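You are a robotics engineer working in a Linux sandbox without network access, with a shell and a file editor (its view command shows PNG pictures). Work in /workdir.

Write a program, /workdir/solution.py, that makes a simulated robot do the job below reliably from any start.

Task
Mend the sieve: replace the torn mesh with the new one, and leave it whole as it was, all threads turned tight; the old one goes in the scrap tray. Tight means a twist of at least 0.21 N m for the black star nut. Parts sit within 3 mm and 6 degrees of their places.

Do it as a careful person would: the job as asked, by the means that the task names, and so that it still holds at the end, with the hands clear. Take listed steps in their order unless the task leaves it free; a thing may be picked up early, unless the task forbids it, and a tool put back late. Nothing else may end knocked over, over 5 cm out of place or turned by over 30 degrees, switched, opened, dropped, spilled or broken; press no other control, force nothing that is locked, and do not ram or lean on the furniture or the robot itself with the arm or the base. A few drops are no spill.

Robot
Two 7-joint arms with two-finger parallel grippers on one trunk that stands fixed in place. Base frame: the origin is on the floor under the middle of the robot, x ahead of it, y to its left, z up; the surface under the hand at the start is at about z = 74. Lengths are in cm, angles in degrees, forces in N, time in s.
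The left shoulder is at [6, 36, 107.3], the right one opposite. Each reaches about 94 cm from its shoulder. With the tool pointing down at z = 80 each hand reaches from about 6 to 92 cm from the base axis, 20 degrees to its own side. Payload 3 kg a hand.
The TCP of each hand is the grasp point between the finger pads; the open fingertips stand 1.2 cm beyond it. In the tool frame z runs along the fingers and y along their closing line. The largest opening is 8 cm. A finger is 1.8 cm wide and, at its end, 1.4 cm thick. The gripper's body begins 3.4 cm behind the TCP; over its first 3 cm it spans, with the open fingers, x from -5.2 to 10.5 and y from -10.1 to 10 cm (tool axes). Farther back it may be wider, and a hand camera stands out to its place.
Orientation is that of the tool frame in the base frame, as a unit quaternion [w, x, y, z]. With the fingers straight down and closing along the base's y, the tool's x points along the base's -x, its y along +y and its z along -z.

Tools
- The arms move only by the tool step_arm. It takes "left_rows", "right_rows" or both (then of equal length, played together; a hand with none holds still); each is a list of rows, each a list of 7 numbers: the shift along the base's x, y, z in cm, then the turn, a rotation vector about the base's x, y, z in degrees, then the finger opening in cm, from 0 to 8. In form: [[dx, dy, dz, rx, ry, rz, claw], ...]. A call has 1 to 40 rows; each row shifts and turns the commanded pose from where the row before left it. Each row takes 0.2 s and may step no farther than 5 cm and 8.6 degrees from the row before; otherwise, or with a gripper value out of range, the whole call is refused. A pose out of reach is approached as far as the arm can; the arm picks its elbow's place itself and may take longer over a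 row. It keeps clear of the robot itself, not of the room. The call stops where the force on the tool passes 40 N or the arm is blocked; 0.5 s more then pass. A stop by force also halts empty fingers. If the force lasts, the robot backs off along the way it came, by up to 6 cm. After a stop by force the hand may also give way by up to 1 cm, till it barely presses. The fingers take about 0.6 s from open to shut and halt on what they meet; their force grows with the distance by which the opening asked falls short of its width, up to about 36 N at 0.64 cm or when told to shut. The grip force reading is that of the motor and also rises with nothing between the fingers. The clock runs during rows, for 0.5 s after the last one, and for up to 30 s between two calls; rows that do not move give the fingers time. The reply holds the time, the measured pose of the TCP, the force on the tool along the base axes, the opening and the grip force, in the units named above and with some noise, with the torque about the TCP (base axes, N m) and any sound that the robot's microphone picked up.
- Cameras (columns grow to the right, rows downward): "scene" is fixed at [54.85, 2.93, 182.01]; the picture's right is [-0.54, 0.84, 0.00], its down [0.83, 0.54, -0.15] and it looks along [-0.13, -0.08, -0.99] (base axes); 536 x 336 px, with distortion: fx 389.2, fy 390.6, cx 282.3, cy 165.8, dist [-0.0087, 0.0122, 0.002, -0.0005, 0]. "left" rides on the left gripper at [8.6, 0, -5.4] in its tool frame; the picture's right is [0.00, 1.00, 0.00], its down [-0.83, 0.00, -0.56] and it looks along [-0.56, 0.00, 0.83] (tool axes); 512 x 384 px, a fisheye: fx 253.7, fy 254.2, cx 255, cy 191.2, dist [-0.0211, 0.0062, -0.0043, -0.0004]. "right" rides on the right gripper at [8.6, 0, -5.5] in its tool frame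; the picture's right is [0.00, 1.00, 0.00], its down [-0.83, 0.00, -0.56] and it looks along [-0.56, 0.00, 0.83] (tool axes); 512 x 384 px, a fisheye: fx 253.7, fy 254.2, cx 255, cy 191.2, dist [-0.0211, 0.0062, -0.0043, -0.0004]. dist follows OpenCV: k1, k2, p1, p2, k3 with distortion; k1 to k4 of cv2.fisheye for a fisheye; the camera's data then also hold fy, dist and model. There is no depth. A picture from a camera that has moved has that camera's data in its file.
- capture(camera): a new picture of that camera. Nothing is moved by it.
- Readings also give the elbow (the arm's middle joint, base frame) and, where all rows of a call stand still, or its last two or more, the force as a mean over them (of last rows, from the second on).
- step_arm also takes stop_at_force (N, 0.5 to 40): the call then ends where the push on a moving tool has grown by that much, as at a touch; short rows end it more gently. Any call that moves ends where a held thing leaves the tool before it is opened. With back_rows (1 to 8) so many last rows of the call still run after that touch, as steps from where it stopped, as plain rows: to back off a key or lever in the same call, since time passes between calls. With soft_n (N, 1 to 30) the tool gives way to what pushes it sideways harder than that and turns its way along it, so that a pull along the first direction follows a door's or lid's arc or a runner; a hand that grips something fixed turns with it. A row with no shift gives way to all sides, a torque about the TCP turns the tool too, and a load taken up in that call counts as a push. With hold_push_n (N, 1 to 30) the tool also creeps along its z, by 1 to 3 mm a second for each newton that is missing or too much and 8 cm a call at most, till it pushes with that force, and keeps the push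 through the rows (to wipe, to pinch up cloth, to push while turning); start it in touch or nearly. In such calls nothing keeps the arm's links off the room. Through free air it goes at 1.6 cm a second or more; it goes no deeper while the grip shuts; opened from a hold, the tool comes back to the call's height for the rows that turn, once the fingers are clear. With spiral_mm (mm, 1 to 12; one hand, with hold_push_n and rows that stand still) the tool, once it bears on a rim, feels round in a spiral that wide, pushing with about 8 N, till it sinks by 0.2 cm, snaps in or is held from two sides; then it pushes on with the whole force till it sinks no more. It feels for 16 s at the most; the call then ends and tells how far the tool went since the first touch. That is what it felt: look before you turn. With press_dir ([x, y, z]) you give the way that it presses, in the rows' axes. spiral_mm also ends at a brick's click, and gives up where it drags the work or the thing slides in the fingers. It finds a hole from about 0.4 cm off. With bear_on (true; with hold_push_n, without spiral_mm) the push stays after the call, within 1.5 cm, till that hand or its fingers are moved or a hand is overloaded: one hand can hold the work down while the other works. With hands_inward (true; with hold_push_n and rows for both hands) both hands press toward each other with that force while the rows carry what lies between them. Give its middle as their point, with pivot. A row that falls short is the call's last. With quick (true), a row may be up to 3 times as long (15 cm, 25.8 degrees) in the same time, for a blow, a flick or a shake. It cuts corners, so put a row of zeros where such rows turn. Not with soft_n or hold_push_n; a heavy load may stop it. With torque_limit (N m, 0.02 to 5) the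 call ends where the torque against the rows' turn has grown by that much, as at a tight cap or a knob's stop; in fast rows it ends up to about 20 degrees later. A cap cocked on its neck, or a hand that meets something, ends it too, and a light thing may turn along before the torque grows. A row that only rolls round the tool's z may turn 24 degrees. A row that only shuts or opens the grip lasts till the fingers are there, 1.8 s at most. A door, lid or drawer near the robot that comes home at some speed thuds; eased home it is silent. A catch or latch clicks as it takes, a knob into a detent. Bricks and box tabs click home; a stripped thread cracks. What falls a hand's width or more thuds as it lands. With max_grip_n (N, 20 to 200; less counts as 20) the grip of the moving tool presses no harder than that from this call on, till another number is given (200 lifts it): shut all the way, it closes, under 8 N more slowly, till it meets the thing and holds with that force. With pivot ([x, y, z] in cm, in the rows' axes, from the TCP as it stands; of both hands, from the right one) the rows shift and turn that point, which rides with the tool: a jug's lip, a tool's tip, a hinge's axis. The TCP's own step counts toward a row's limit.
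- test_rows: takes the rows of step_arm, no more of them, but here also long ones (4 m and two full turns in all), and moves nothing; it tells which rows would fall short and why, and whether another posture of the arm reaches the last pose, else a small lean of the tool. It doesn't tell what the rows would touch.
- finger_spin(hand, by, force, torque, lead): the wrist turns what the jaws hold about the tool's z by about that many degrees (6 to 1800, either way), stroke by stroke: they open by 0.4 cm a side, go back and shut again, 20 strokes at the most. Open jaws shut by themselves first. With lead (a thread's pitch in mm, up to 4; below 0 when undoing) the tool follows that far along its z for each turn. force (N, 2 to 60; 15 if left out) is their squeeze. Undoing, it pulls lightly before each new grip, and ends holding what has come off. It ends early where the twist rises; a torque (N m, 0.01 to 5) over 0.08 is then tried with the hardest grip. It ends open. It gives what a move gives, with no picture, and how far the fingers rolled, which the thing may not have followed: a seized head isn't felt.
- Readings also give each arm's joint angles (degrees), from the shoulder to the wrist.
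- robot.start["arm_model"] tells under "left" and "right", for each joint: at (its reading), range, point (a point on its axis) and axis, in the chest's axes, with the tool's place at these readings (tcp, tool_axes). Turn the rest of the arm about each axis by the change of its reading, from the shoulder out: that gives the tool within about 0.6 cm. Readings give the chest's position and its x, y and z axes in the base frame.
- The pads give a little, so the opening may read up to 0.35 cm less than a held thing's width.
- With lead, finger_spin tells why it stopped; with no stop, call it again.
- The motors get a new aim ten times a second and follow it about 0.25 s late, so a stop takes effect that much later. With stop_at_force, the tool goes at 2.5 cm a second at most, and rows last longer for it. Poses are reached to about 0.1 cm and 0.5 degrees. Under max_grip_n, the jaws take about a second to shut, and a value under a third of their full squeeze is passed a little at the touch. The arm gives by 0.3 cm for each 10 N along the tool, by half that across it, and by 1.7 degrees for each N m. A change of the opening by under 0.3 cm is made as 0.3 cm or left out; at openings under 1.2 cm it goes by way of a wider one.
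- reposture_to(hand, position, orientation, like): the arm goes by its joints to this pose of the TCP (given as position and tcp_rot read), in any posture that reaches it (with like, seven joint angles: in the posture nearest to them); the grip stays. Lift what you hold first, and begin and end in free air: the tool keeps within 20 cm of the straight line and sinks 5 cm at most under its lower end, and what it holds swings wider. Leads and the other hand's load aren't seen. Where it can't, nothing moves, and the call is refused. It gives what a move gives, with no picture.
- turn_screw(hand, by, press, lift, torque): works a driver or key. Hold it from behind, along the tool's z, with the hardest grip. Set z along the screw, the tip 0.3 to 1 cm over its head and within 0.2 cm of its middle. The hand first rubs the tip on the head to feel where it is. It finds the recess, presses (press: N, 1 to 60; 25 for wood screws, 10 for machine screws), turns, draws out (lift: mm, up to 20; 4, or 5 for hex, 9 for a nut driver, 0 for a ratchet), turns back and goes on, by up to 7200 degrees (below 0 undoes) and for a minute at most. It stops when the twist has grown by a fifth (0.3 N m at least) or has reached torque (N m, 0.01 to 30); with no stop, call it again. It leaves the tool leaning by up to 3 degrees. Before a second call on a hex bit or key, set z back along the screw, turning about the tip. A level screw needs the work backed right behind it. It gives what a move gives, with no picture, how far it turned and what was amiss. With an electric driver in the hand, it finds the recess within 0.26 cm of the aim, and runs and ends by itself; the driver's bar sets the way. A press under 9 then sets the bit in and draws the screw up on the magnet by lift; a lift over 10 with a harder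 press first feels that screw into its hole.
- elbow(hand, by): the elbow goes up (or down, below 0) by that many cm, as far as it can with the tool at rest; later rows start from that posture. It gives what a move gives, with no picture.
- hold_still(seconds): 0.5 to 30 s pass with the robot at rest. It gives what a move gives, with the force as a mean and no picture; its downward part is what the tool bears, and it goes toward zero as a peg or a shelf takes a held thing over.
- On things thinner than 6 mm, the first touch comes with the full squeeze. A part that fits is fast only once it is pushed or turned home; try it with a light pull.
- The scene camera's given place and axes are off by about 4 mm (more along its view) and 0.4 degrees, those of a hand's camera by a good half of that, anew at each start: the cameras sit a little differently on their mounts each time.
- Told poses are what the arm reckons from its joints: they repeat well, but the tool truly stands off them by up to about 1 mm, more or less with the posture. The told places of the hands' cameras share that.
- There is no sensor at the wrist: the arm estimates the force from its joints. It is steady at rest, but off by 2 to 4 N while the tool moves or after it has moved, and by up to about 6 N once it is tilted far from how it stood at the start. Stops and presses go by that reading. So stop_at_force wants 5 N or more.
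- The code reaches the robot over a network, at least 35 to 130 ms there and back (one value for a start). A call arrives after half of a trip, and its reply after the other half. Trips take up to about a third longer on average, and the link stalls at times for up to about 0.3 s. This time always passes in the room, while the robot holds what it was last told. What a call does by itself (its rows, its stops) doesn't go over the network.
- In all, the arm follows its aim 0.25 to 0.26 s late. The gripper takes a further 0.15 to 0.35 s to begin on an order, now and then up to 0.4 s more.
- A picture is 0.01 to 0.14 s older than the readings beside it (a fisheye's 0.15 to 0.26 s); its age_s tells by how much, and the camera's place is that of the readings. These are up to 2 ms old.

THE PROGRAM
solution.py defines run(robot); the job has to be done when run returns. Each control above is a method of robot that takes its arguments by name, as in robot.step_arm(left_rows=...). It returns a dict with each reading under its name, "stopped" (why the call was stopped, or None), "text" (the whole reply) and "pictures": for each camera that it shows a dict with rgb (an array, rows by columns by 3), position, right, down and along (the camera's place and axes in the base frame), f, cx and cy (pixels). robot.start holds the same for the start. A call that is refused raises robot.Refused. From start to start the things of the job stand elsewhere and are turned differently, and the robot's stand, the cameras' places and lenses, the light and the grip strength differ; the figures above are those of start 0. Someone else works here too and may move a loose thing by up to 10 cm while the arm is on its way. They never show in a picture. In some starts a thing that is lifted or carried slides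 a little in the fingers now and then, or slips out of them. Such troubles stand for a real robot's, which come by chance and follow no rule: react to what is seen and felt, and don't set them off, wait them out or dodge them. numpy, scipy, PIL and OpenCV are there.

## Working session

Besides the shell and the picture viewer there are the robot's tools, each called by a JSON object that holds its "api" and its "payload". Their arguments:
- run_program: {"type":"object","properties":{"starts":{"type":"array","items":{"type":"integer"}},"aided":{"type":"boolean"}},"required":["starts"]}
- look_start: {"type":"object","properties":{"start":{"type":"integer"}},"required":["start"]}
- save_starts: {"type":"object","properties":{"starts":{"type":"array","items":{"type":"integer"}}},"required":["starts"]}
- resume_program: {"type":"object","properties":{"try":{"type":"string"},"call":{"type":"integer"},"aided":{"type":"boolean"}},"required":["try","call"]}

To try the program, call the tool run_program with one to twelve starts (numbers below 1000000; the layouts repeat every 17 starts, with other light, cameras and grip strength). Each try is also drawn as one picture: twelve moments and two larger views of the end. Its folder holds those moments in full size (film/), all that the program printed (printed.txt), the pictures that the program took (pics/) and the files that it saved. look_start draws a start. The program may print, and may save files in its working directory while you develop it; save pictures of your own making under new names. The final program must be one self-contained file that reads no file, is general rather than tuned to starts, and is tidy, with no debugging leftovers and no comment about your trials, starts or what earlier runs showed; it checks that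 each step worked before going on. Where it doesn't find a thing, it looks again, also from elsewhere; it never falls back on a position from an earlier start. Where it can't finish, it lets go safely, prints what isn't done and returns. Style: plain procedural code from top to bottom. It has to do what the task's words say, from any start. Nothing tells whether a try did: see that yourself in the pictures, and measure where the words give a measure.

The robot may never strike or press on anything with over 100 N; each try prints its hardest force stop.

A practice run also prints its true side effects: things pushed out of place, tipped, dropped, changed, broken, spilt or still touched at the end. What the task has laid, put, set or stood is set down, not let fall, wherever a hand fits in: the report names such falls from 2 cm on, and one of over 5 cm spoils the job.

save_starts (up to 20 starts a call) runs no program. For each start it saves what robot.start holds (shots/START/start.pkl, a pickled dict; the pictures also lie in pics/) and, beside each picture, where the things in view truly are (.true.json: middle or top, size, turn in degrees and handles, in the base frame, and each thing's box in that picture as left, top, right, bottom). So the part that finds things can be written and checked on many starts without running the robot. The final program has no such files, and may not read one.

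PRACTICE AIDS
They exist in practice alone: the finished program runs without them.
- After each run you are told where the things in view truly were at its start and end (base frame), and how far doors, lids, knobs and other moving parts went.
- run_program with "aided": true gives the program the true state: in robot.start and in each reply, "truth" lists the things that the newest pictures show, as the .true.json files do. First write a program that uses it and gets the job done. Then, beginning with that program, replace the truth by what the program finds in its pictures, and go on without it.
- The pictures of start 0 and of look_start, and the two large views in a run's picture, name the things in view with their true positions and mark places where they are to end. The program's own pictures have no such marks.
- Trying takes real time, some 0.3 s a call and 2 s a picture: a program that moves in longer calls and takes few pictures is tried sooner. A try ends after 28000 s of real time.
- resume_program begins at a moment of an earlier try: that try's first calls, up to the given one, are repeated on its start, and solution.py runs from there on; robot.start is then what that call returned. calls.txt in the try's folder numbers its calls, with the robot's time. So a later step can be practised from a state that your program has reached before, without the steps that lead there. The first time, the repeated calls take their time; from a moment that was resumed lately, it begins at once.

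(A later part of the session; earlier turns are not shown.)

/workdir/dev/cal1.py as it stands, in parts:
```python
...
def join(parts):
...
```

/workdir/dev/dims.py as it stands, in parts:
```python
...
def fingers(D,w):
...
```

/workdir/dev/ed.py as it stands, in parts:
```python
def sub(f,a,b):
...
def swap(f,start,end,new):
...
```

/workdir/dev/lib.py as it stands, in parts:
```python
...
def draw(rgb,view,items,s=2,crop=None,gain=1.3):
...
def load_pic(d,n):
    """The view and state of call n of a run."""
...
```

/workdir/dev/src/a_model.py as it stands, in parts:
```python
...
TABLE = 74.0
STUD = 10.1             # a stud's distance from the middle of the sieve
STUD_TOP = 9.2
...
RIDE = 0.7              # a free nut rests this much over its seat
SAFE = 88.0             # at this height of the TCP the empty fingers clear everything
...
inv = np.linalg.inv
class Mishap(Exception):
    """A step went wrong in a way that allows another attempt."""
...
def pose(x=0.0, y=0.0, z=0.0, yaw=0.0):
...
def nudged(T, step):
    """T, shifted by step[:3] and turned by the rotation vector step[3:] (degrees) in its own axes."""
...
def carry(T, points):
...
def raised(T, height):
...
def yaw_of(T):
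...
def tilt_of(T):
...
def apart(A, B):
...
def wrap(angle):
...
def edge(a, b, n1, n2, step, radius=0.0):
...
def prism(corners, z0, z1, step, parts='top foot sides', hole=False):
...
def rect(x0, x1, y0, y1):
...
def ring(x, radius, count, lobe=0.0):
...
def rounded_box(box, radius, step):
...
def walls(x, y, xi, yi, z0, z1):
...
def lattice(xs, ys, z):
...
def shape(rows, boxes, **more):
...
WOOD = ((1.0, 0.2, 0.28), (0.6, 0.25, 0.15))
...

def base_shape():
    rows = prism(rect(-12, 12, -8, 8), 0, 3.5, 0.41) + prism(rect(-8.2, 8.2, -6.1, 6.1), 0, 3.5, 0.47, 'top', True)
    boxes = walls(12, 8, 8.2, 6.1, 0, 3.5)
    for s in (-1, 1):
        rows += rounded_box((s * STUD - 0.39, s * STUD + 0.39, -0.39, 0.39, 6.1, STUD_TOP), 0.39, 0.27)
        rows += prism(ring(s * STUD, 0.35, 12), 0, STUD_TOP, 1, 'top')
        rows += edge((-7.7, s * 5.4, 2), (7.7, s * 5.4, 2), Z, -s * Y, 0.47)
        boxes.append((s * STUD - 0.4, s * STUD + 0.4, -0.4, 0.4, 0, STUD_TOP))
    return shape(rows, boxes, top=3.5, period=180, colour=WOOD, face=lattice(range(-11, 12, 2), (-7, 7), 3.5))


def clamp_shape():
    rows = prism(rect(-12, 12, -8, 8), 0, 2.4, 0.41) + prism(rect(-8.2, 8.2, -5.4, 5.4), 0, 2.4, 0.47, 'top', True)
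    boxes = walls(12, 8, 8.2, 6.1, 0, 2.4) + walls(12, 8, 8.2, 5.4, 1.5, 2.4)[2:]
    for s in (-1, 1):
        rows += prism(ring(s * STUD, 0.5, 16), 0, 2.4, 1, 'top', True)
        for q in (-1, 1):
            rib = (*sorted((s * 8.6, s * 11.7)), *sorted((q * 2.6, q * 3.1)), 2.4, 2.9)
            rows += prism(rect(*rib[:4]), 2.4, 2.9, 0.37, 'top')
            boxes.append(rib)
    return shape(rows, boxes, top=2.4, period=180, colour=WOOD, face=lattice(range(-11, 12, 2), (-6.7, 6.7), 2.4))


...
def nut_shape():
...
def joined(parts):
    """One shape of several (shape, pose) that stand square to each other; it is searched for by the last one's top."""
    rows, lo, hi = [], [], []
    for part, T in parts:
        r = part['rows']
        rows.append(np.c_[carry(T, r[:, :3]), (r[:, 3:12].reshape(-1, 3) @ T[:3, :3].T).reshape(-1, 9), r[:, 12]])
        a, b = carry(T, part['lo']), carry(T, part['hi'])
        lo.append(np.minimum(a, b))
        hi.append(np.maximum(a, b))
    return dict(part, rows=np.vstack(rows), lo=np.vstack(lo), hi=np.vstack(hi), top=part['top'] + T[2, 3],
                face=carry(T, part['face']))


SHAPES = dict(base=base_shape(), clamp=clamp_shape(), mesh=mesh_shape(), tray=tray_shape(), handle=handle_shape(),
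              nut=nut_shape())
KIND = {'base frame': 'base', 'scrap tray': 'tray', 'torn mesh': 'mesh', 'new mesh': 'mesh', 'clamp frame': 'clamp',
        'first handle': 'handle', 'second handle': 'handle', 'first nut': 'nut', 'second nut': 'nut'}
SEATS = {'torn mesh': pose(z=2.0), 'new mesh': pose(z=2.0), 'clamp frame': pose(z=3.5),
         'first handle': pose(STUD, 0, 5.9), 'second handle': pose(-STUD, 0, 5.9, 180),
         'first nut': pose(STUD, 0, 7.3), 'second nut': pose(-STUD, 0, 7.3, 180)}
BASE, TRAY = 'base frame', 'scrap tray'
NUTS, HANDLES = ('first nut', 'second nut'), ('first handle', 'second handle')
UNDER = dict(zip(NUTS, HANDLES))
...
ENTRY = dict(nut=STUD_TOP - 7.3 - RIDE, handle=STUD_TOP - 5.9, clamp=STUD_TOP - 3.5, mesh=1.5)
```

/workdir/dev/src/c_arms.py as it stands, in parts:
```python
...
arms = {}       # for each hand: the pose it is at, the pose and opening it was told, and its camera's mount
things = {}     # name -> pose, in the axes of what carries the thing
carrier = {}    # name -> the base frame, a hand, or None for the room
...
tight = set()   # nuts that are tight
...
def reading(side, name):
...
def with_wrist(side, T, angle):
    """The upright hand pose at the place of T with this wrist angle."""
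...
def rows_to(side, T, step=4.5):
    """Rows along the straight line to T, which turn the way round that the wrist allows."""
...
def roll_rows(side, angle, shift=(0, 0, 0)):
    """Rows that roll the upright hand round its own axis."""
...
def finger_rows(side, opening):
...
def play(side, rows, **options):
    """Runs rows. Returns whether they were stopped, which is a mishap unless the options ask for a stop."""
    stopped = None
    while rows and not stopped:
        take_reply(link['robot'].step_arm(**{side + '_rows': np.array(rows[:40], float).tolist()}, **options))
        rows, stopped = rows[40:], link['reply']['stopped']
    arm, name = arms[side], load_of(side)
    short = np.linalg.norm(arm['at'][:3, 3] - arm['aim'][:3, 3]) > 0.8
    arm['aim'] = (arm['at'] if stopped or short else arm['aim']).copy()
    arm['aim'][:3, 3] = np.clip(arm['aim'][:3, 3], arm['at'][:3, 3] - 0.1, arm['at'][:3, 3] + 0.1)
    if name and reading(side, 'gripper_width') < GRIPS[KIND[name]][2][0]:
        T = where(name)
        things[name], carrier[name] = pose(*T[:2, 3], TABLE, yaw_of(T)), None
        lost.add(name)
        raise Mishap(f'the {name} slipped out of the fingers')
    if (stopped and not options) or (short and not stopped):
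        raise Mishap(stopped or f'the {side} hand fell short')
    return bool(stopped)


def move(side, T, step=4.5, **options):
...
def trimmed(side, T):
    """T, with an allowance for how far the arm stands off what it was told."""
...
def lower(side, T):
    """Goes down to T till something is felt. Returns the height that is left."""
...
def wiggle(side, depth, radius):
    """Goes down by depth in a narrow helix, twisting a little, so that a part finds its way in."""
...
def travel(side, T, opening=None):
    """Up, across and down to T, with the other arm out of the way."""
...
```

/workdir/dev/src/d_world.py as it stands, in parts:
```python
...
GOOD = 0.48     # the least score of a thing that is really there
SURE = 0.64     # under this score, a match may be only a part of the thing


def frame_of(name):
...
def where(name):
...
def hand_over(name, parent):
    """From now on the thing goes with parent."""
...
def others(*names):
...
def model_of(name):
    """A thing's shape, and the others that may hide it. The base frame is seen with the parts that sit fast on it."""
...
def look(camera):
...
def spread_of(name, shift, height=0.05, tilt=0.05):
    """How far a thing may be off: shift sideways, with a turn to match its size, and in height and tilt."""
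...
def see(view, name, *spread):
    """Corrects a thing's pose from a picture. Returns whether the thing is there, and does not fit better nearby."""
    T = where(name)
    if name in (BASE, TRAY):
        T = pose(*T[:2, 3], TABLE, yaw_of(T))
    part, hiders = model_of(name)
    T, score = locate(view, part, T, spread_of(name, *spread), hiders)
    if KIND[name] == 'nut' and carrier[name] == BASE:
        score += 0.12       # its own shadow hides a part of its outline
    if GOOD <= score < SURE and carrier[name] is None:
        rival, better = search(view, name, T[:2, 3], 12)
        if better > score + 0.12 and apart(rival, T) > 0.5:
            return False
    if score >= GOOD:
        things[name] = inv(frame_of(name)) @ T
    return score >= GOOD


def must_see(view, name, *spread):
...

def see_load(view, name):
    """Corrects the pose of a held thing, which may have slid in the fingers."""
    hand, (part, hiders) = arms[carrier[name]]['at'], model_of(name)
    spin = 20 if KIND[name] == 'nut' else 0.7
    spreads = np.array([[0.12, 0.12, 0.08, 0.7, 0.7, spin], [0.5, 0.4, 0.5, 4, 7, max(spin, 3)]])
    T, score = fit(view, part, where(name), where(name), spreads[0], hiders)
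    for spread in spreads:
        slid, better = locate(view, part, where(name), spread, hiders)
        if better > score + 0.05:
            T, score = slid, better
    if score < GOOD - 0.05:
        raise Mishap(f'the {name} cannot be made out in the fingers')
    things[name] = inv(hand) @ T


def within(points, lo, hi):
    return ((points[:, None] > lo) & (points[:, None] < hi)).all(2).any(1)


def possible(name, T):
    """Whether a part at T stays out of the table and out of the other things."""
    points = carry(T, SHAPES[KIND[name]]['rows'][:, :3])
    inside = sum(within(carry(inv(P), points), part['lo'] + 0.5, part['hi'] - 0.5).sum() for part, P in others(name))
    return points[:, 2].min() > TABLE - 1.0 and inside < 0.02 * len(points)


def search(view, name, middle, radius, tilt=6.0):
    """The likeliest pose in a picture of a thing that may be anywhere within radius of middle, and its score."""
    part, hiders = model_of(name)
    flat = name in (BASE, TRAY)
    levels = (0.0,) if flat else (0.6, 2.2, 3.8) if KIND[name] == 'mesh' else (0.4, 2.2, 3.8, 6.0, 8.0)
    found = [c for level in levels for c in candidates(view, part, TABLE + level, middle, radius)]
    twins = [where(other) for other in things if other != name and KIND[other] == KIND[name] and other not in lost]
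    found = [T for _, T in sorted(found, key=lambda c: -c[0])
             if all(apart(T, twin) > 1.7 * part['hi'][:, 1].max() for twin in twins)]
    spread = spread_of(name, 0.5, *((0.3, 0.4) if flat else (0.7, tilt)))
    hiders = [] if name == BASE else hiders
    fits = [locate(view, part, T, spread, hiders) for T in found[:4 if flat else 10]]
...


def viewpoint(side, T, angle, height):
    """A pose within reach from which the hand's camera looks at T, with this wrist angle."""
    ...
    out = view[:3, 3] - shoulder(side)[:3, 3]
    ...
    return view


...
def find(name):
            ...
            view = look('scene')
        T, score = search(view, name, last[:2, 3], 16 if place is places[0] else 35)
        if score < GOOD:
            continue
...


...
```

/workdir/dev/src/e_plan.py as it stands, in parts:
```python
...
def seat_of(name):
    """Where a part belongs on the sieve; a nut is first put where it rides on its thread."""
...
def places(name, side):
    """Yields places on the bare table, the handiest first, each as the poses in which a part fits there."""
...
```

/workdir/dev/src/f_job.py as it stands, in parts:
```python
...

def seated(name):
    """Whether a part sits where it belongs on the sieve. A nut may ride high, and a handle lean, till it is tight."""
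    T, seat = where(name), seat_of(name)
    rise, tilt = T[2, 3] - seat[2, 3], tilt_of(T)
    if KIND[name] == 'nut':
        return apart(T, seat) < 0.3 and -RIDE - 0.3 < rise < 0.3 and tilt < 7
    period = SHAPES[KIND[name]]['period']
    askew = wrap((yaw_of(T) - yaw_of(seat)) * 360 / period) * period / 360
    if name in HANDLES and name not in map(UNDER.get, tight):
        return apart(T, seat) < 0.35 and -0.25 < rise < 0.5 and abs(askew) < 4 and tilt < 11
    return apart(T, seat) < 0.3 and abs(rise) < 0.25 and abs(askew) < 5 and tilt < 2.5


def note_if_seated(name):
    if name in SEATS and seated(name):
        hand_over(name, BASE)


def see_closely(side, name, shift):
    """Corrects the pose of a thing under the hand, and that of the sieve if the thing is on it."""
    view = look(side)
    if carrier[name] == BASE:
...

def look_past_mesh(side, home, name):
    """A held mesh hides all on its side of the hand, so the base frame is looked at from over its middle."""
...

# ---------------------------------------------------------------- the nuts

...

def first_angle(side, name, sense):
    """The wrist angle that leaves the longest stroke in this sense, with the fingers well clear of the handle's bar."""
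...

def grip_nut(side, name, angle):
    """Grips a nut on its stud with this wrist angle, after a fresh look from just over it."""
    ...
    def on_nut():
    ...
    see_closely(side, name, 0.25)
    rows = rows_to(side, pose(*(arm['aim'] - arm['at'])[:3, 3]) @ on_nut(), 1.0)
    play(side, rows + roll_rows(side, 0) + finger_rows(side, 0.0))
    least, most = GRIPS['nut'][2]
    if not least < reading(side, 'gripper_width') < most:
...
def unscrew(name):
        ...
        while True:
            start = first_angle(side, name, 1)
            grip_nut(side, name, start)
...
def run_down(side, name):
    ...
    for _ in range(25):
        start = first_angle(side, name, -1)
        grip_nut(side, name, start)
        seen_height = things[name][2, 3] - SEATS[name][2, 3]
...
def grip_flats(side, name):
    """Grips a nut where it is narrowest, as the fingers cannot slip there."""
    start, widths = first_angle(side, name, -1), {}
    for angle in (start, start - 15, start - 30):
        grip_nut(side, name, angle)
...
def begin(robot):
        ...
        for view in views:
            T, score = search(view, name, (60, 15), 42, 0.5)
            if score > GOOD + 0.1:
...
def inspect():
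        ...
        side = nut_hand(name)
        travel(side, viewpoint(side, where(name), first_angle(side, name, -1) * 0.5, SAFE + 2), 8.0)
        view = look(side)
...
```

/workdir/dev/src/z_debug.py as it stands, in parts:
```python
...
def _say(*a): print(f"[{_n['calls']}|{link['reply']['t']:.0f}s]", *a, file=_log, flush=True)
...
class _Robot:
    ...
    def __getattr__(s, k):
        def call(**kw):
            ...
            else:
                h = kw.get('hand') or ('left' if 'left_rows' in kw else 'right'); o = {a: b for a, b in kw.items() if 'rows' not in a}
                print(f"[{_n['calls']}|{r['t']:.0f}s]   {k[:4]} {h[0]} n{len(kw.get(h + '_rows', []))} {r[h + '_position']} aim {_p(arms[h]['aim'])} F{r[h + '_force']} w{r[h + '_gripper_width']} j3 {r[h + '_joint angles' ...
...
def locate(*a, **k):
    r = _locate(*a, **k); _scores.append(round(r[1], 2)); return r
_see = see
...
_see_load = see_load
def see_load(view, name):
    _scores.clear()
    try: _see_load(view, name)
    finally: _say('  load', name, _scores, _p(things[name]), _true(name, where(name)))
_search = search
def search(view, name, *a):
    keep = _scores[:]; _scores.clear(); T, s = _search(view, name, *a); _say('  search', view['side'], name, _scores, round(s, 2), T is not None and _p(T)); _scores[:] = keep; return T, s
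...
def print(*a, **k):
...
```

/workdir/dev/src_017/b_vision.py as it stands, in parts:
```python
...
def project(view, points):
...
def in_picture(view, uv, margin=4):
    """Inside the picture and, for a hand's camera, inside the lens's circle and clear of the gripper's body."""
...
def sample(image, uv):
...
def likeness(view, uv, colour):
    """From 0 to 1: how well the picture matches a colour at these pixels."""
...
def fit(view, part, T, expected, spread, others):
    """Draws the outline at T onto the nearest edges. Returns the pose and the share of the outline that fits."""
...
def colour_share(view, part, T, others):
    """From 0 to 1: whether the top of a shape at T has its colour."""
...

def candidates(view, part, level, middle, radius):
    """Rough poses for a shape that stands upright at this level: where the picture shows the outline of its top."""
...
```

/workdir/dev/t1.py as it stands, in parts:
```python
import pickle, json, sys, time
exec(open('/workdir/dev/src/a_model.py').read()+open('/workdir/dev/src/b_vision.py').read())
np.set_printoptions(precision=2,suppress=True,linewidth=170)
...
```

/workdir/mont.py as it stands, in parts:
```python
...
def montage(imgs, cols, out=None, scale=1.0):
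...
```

```bash
cd /workdir && cat > /tmp/e2.py <<'EOF'
exec(open('dev/ed.py').read())
# ---- model
swap('a_model.py', "def base_shape(", "def clamp_shape(", '''def stud_shape(x=0.0, step=0.13):
    rows = rounded_box((x - 0.39, x + 0.39, -0.39, 0.39, 6.1, STUD_TOP), 0.39, step)
    rows += prism(ring(x, 0.35, round(3.2 / step)), 0, STUD_TOP, 1, 'top')
    return rows, [(x - 0.4, x + 0.4, -0.4, 0.4, 0, STUD_TOP)]


def base_shape():
    rows = prism(rect(-12, 12, -8, 8), 0, 3.5, 0.41) + prism(rect(-8.2, 8.2, -6.1, 6.1), 0, 3.5, 0.47, 'top', True)
    boxes = walls(12, 8, 8.2, 6.1, 0, 3.5)
    for s in (-1, 1):
        stud_rows, stud_boxes = stud_shape(s * STUD, 0.27)
        rows += stud_rows + edge((-7.7, s * 5.4, 2), (7.7, s * 5.4, 2), Z, -s * Y, 0.47)
        boxes += stud_boxes
    return shape(rows, boxes, top=3.5, period=180, colour=WOOD, face=lattice(range(-11, 12, 2), (-7, 7), 3.5))


''')
sub('a_model.py', "              nut=nut_shape())", "              nut=nut_shape(), stud=shape(*stud_shape()))")
sub('a_model.py', '''    """One shape of several (shape, pose) that stand square to each other; it is searched for by the last one's top."""''',
 '''    """One shape of several (shape, pose) that stand square; it is searched for by the last one's top."""''')
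# ---- vision: candidates in any plane
swap('b_vision.py', "def candidates(", None, '''def candidates(view, part, ground, radius):
    """Rough poses, with scores, for a shape that stands on the plane of the pose ground, within radius of it."""
    rows = part['rows']
    rows = rows[(abs(rows[:, 2] - part['top']) < 0.1) & (rows[:, 8] > 0.9)]
    size = np.hypot(*part['face'][:, :2].T).max() + 3
    cell, turn = (0.2, 15) if size < 8 else (0.35, 5)
    steps, half = np.arange(-radius - size, radius + size, cell), int(size / cell) + 2
    plane = np.stack([*np.meshgrid(steps, steps), np.full((len(steps),) * 2, part['top'])], -1)
    uv = project(view, carry(ground, plane))
    seen = in_picture(view, uv)
    pixels = cell * view['f'][0] / np.linalg.norm(carry(ground, part['top'] * Z) - view['T'][:3, 3])
    flat = sample(cv2.GaussianBlur(view['mix'], (0, 0), max(0.3, 0.35 * pixels)), uv)
    gx, gy = cv2.Sobel(flat, -1, 1, 0, scale=1 / 8), cv2.Sobel(flat, -1, 0, 1, scale=1 / 8)
    weight = seen / ((gx * gx + gy * gy).sum(2) + (1.5 + 0.02 * flat[..., 0]) ** 2)
    maps = (gx * gx - gy * gy).sum(2) * weight, 2 * (gx * gy).sum(2) * weight, seen * likeness(view, uv, part['colour'])
    maps = [cv2.GaussianBlur(m.astype(np.float32), (0, 0), 0.8) for m in maps]
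    yaws, scores = range(0, part['period'], turn), []
    for yaw in yaws:
        R = pose(yaw=yaw)[:2, :2]
        nx, ny = R @ rows[:, 9:11].T
        scores.append(0)
        for image, points, value in zip(maps, (rows, rows, part['face']), (nx * nx - ny * ny, 2 * nx * ny, 0.4)):
            kernel = np.zeros((2 * half + 1,) * 2, np.float32)
            column, row = np.rint(points[:, :2] @ R.T / cell).astype(int).T + half
            np.add.at(kernel, (row, column), value / len(points))
            scores[-1] = scores[-1] + cv2.filter2D(image, -1, kernel, borderType=cv2.BORDER_CONSTANT)
    best, which = np.max(scores, 0), np.argmax(scores, 0)
    peaks = np.argwhere((best >= cv2.dilate(best, np.ones((9, 9)))) & (best > 0.25))
    return [(best[i, j], ground @ pose(*plane[i, j, :2], 0, yaws[which[i, j]])) for i, j in peaks]


''')
# ---- arms
sub('c_arms.py', "    if (stopped and not options) or (short and not stopped):\n", "    if (stopped or short) and not options:\n")
# ---- world
sub('d_world.py', "search(view, name, T[:2, 3], 12)", "search(view, name, T, 12)")
swap('d_world.py', "def see_load(", "def within(", '''def see_load(view, name):
    """Corrects the pose of a held thing, which may have slid or turned in the fingers. Returns the score."""
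    hand, (part, hiders) = arms[carrier[name]]['at'], model_of(name)
    pivot = pose(*inv(things[name])[:3, 3])
    part, held = joined([(part, inv(pivot))]), where(name) @ pivot
    near, far = [0.12, 0.08, 0.08, 0.7, 0.7, 0.7], [0.5, 0.15, 0.5, 3, 7, 2]
    if KIND[name] == 'nut':
        near, far = [0.12, 0.12, 0.08, 0.7, 0.7, 20], [0.4, 0.4, 0.4, 5, 5, 20]
    T, score = fit(view, part, held, held, np.array(near), hiders)
    for spread in (near, far):
        slid, better = locate(view, part, held, spread, hiders)
        if better > score + 0.05:
            T, score = slid, better
    if score < GOOD - 0.05:
        raise Mishap(f'the {name} cannot be made out in the fingers')
    things[name] = inv(hand) @ T @ inv(pivot)
    return score


def see_stud(view, name):
    """Corrects the sieve's place by the stud that a part goes on, as the clamp frame has some play."""
    expected = where(BASE) @ pose(*SEATS[name][:2, 3])
    T, score = locate(view, SHAPES['stud'], expected, [0.12, 0.12, 0.02, 0.02, 0.02, 0.02], others(BASE))
    if score >= GOOD:
        things[BASE] = pose(*(T - expected)[:2, 3]) @ things[BASE]


''')
swap('d_world.py', "def search(view", "def viewpoint(", '''def search(view, name, near, radius, leans=((0, 0),)):
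    """The likeliest pose in a picture of a thing that may be anywhere within radius of a pose, and its score."""
    part, hiders = model_of(name)
    flat = name in (BASE, TRAY)
    levels = (0.0,) if flat else (0.6, 2.2, 3.8) if KIND[name] == 'mesh' else (0.4, 2.2, 3.8, 6.0, 8.0)
    grounds = [nudged(pose(*near[:2, 3], TABLE + level, yaw_of(near)), [0, 0, 0, *lean, 0])
               for level in levels for lean in leans]
    found = [c for ground in grounds for c in candidates(view, part, ground, radius)]
    twins = [where(other) for other in things if other != name and KIND[other] == KIND[name] and other not in lost]
    found = [T for _, T in sorted(found, key=lambda c: -c[0])
             if all(apart(T, twin) > 1.7 * part['hi'][:, 1].max() for twin in twins)]
    spread = spread_of(name, 0.5, *((0.3, 0.4) if flat else (0.7, 5)))
    hiders = [] if name == BASE else hiders
    fits = [locate(view, part, T, spread, hiders) for T in found[:4 if flat else 8 + 2 * len(leans)]]
    fits = [(T, score * colour_share(view, part, T, hiders)) for T, score in fits if flat or possible(name, T)]
    return max(fits, key=lambda found: found[1], default=(None, 0.0))


''')
sub('d_world.py', '''        T, score = search(view, name, last[:2, 3], 16 if place is places[0] else 35)
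''', '''        T, score = search(view, name, last, 16 if place is places[0] else 35)
        if score < SURE + 0.1 and name not in (BASE, TRAY):
            T, score = max((T, score), search(view, name, last, 8, LEANS), key=lambda found: found[1])
''')
sub('d_world.py', "SURE = 0.64     # under this score, a match may be only a part of the thing\n", """SURE = 0.64     # under this score, a match may be only a part of the thing
LEANS = [lean for angle in (-30, -15, 15, 30) for lean in ((angle, 0), (0, angle))]     # of a part that has fallen
""")
# ---- job
swap('f_job.py', "def seated(", "def see_closely(", '''def seated(name):
    """Whether a part sits where it belongs on the sieve. A nut may ride high, and a handle lean, till it is tight."""
    T, seat, period = where(name), seat_of(name), SHAPES[KIND[name]]['period']
    high, askew = T[2, 3] - seat[2, 3], wrap((yaw_of(T) - yaw_of(seat)) * 360 / period) * period / 360
    if apart(T, seat) > 0.6:
        return False
    if KIND[name] == 'nut':
        return -RIDE - 0.3 < high < 0.35 and tilt_of(T) < 7
    if name in HANDLES and name not in map(UNDER.get, tight):
        return -0.3 < high < 0.6 and abs(askew) < 5 and tilt_of(T) < 12
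    return abs(high) < 0.3 and abs(askew) < 5 and tilt_of(T) < 3


def note_if_seated(name):
    if name in SEATS and seated(name):
        hand_over(name, BASE)
        if name == 'clamp frame':
            things[name] = SEATS[name]


''')
swap('f_job.py', "def look_past_mesh(", "# ---------------------------------------------------------------- the nuts", '''def look_past_frame(side, home, name):
    """A held frame hides all on its side of the hand, so the base frame is looked at from over its middle."""
    travel(side, pose(*where(BASE)[:2, 3], SAFE + 1, yaw_of(home)) @ pose(-3, math.copysign(2, things[name][1, 3])))
    view = look(side)
    see_load(view, name)
    must_see(view, BASE, 0.4)


def insert(side, name, seat):
    """Lines a held part up with its seat by the camera, leads it in and lowers it home."""
    kind, arm = KIND[name], arms[side]
    frame, corners = kind in ('clamp', 'mesh'), SHAPES[kind]['rows'][:, :3]

    def hand_pose(height):
        goal = where(BASE) @ pose(z=height) @ seat
        if kind == 'nut':
            goal = pose(*goal[:3, 3], yaw_of(where(name)))
        return goal @ inv(things[name])

    def straight_to(height):
        return raised(arm['aim'], hand_pose(height)[2, 3] - arm['aim'][2, 3])

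    for tries in range(4):
        if frame:
            look_past_frame(side, hand_pose(0), name)
        if frame or not tries:
            travel(side, hand_pose(ENTRY[kind] + 1.8))
        for height, shift in ((0.7, 0.4), (0.25, 0.1)):
            view = look(side)
            score = see_load(view, name)
            if not frame:
                must_see(view, BASE, shift)
                see_stud(view, name)
            move(side, trimmed(side, hand_pose(ENTRY[kind] + height)))
        before, unloaded = things[name], reading(side, 'force')[2]
        inside = trimmed(side, hand_pose(ENTRY[kind] - 0.8))
        if frame and tries:
            move(side, raised(inside, 0.8))
            wiggle(side, 0.5, 0.12 + 0.05 * tries)
        blocked = lower(side, inside) > 0.35 or reading(side, 'force')[2] > unloaded + 6.5
        if blocked and not frame:
            play(side, finger_rows(side, 0.0) * 3, hold_push_n=8, spiral_mm=4)
            arm['aim'] = arm['at']
            blocked = arm['at'][2, 3] - inside[2, 3] > 0.35
        if not blocked and see_load(look(side), name) > score - 0.17:
            if (carry(things[name], corners) - carry(before, corners))[:, 2].max() < 0.35:
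                break
        move(side, straight_to(ENTRY[kind] + 1.8), 1.5)
    else:
        raise Mishap(f'the {name} does not go on')
    home = straight_to(-0.12)
    if lower(side, home) > 0.35:
        wiggle(side, 0.3, 0.15)
        if lower(side, home) > 0.6:
            raise Mishap(f'the {name} does not go home')


''')
swap('f_job.py', "def first_angle(", "def grip_nut(", '''def open_angles(side, name, sense):
    """The wrist angles at which the open fingers clear the handle's bar, the longest stroke in this sense first."""
    angles = [-sense * angle for angle in range(140, -100, -5)]
    along = yaw_of(where(BASE))
    return [a for a in angles if abs(wrap(2 * (yaw_of(with_wrist(side, where(name), a)) - along))) < 84]


''')
sub('f_job.py', '''    rows = rows_to(side, pose(*(arm['aim'] - arm['at'])[:3, 3]) @ on_nut(), 1.0)
    play(side, rows + roll_rows(side, 0) + finger_rows(side, 0.0))
''', '''    if lower(side, pose(*(arm['aim'] - arm['at'])[:3, 3]) @ on_nut()) > 0.3:
        raise Mishap(f'the fingers met something beside the {name}')
    play(side, finger_rows(side, 0.0))
''')
sub('f_job.py', "start = first_angle(side, name, 1)", "start = open_angles(side, name, 1)[0]")
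sub('f_job.py', "        start = first_angle(side, name, -1)\n", "        start = open_angles(side, name, -1)[0]\n")
sub('f_job.py', '''    start, widths = first_angle(side, name, -1), {}
    for angle in (start, start - 15, start - 30):''', '''    widths = {}
    for angle in open_angles(side, name, -1)[:12:3]:''')
sub('f_job.py', "first_angle(side, name, -1) * 0.5", "open_angles(side, name, -1)[0] * 0.5")
sub('f_job.py', "search(view, name, (60, 15), 42, 0.5)", "search(view, name, pose(60, 15), 42)")
sub('z_debug.py', "    try: _see_load(view, name)\n", "    try: return _see_load(view, name)\n")
sub('z_debug.py', "_search = search\n", '''_see_stud = see_stud
def see_stud(view, name):
    _scores.clear(); b = where(BASE); _see_stud(view, name); _say('  stud', _scores, (where(BASE) - b)[:2, 3])
_search = search
''')
sub('z_debug.py', "_scores.append(round(r[1], 2))", "_scores.append(round(float(r[1]), 2))")
sub('z_debug.py', "o = {a: b for a, b in kw.items() if 'rows' not in a}", "o = {a: b for a, b in kw.items() if 'rows' not in a and k == 'step_arm'}")
EOF
python /tmp/e2.py && ./mk.sh && cat > dev/t10.py <<'EOF'
exec(open('/workdir/dev/lib.py').read())
import re
ims=[]
for d in sorted(glob.glob('/workdir/runs/019_start*')):
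    step=''; out=[]
    for l in open(d+'/log.txt'):
        if 'STEP' in l: step=l.split('STEP ')[1].strip(); k=0
        m=re.match(r'\[(\d+)\|\d+s\]\s+load (.* (nut|handle)) \[',l)
        if m and step.startswith('put_on') and k<2:
            k+=1; v=load_pic(d,int(m[1])); name=m[2]; see_load(v,name); things['clamp frame']=SEATS['clamp frame']; see(v,BASE,0.4)
            expected = where(BASE) @ pose(*SEATS[name][:2, 3])
            T, score = locate(v, SHAPES['stud'], expected, [0.12, 0.12, 0.02, 0.02, 0.02, 0.02], others(BASE))
            tb=[x for x in v['truth'] if x['name']=='sieve base frame'][0]
            tr=min((carry(pose(*tb['centre'],tb['yaw']),[s*STUD,0,0]) for s in (-1,1)),key=lambda p:np.hypot(*(p[:2]-T[:2,3])))
            out.append(f"{name[-3:]} {score:.2f} {np.hypot(*(expected[:2,3]-tr[:2])):.2f}>{np.hypot(*(T[:2,3]-tr[:2])):.2f}")
            if k==2 and len(ims)<12 and name.startswith('second'):
                c=project(v,carry(T,[0,0,9.])); ims.append(draw(v['rgb'],v,[(SHAPES['stud'],T)],3.5,(c[0]-35,c[1]-45,c[0]+35,c[1]+25),1.5))
    print(d[-7:],'; '.join(out))
montage(ims,6,'/workdir/view/a.png')
EOF
python dev/t10.py
```

```text
1513 solution.py
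_start1 dle 0.00 0.12>0.12; dle 0.00 0.06>0.06; dle 0.57 0.09>0.05; dle 0.78 0.11>0.06; nut 0.64 0.10>0.07; nut 0.62 0.09>0.13; nut 0.69 0.12>0.12; nut 0.51 0.15>0.05
start10 
start11 dle 0.00 0.09>0.09; dle 0.00 0.09>0.09; dle 0.56 0.13>0.11; dle 0.38 0.14>0.05; nut 0.67 0.12>0.12; nut 0.44 0.15>0.15; nut 0.73 0.06>0.12; nut 0.47 0.05>0.13
start12 dle 0.00 0.13>0.13; dle 0.00 0.15>0.15; dle 0.50 0.18>0.21; dle 0.62 0.18>0.22; nut 0.68 0.17>0.06; nut 0.48 0.16>0.18; nut 0.71 0.07>0.05; nut 0.35 0.10>0.04
start16 dle 0.00 0.16>0.16; dle 0.00 0.19>0.19; dle 0.84 0.02>0.11; dle 0.78 0.02>0.02; nut 0.62 0.19>0.13; nut 0.41 0.19>0.12; nut 0.73 0.12>0.15; nut 0.45 0.09>0.11
_start3 dle 0.00 0.05>0.05; dle 0.00 0.06>0.06; dle 0.00 0.18>0.18; dle 0.00 0.17>0.17; nut 0.70 0.12>0.09; nut 0.56 0.13>0.19; nut 0.69 0.21>0.17; nut 0.47 0.19>0.18
_start6 dle 0.00 0.26>0.26; dle 0.00 0.26>0.26; dle 0.00 0.06>0.06; dle 0.00 0.08>0.08; nut 0.60 0.06>0.05; nut 0.53 0.07>0.03; nut 0.68 0.09>0.08; nut 0.59 0.04>0.08
_start9 dle 0.00 0.11>0.11; dle 0.00 0.12>0.12; dle 0.37 0.09>0.11; dle 0.75 0.11>0.12; nut 0.54 0.09>0.07; nut 0.45 0.10>0.14; nut 0.69 0.13>0.04; nut 0.62 0.12>0.08
```

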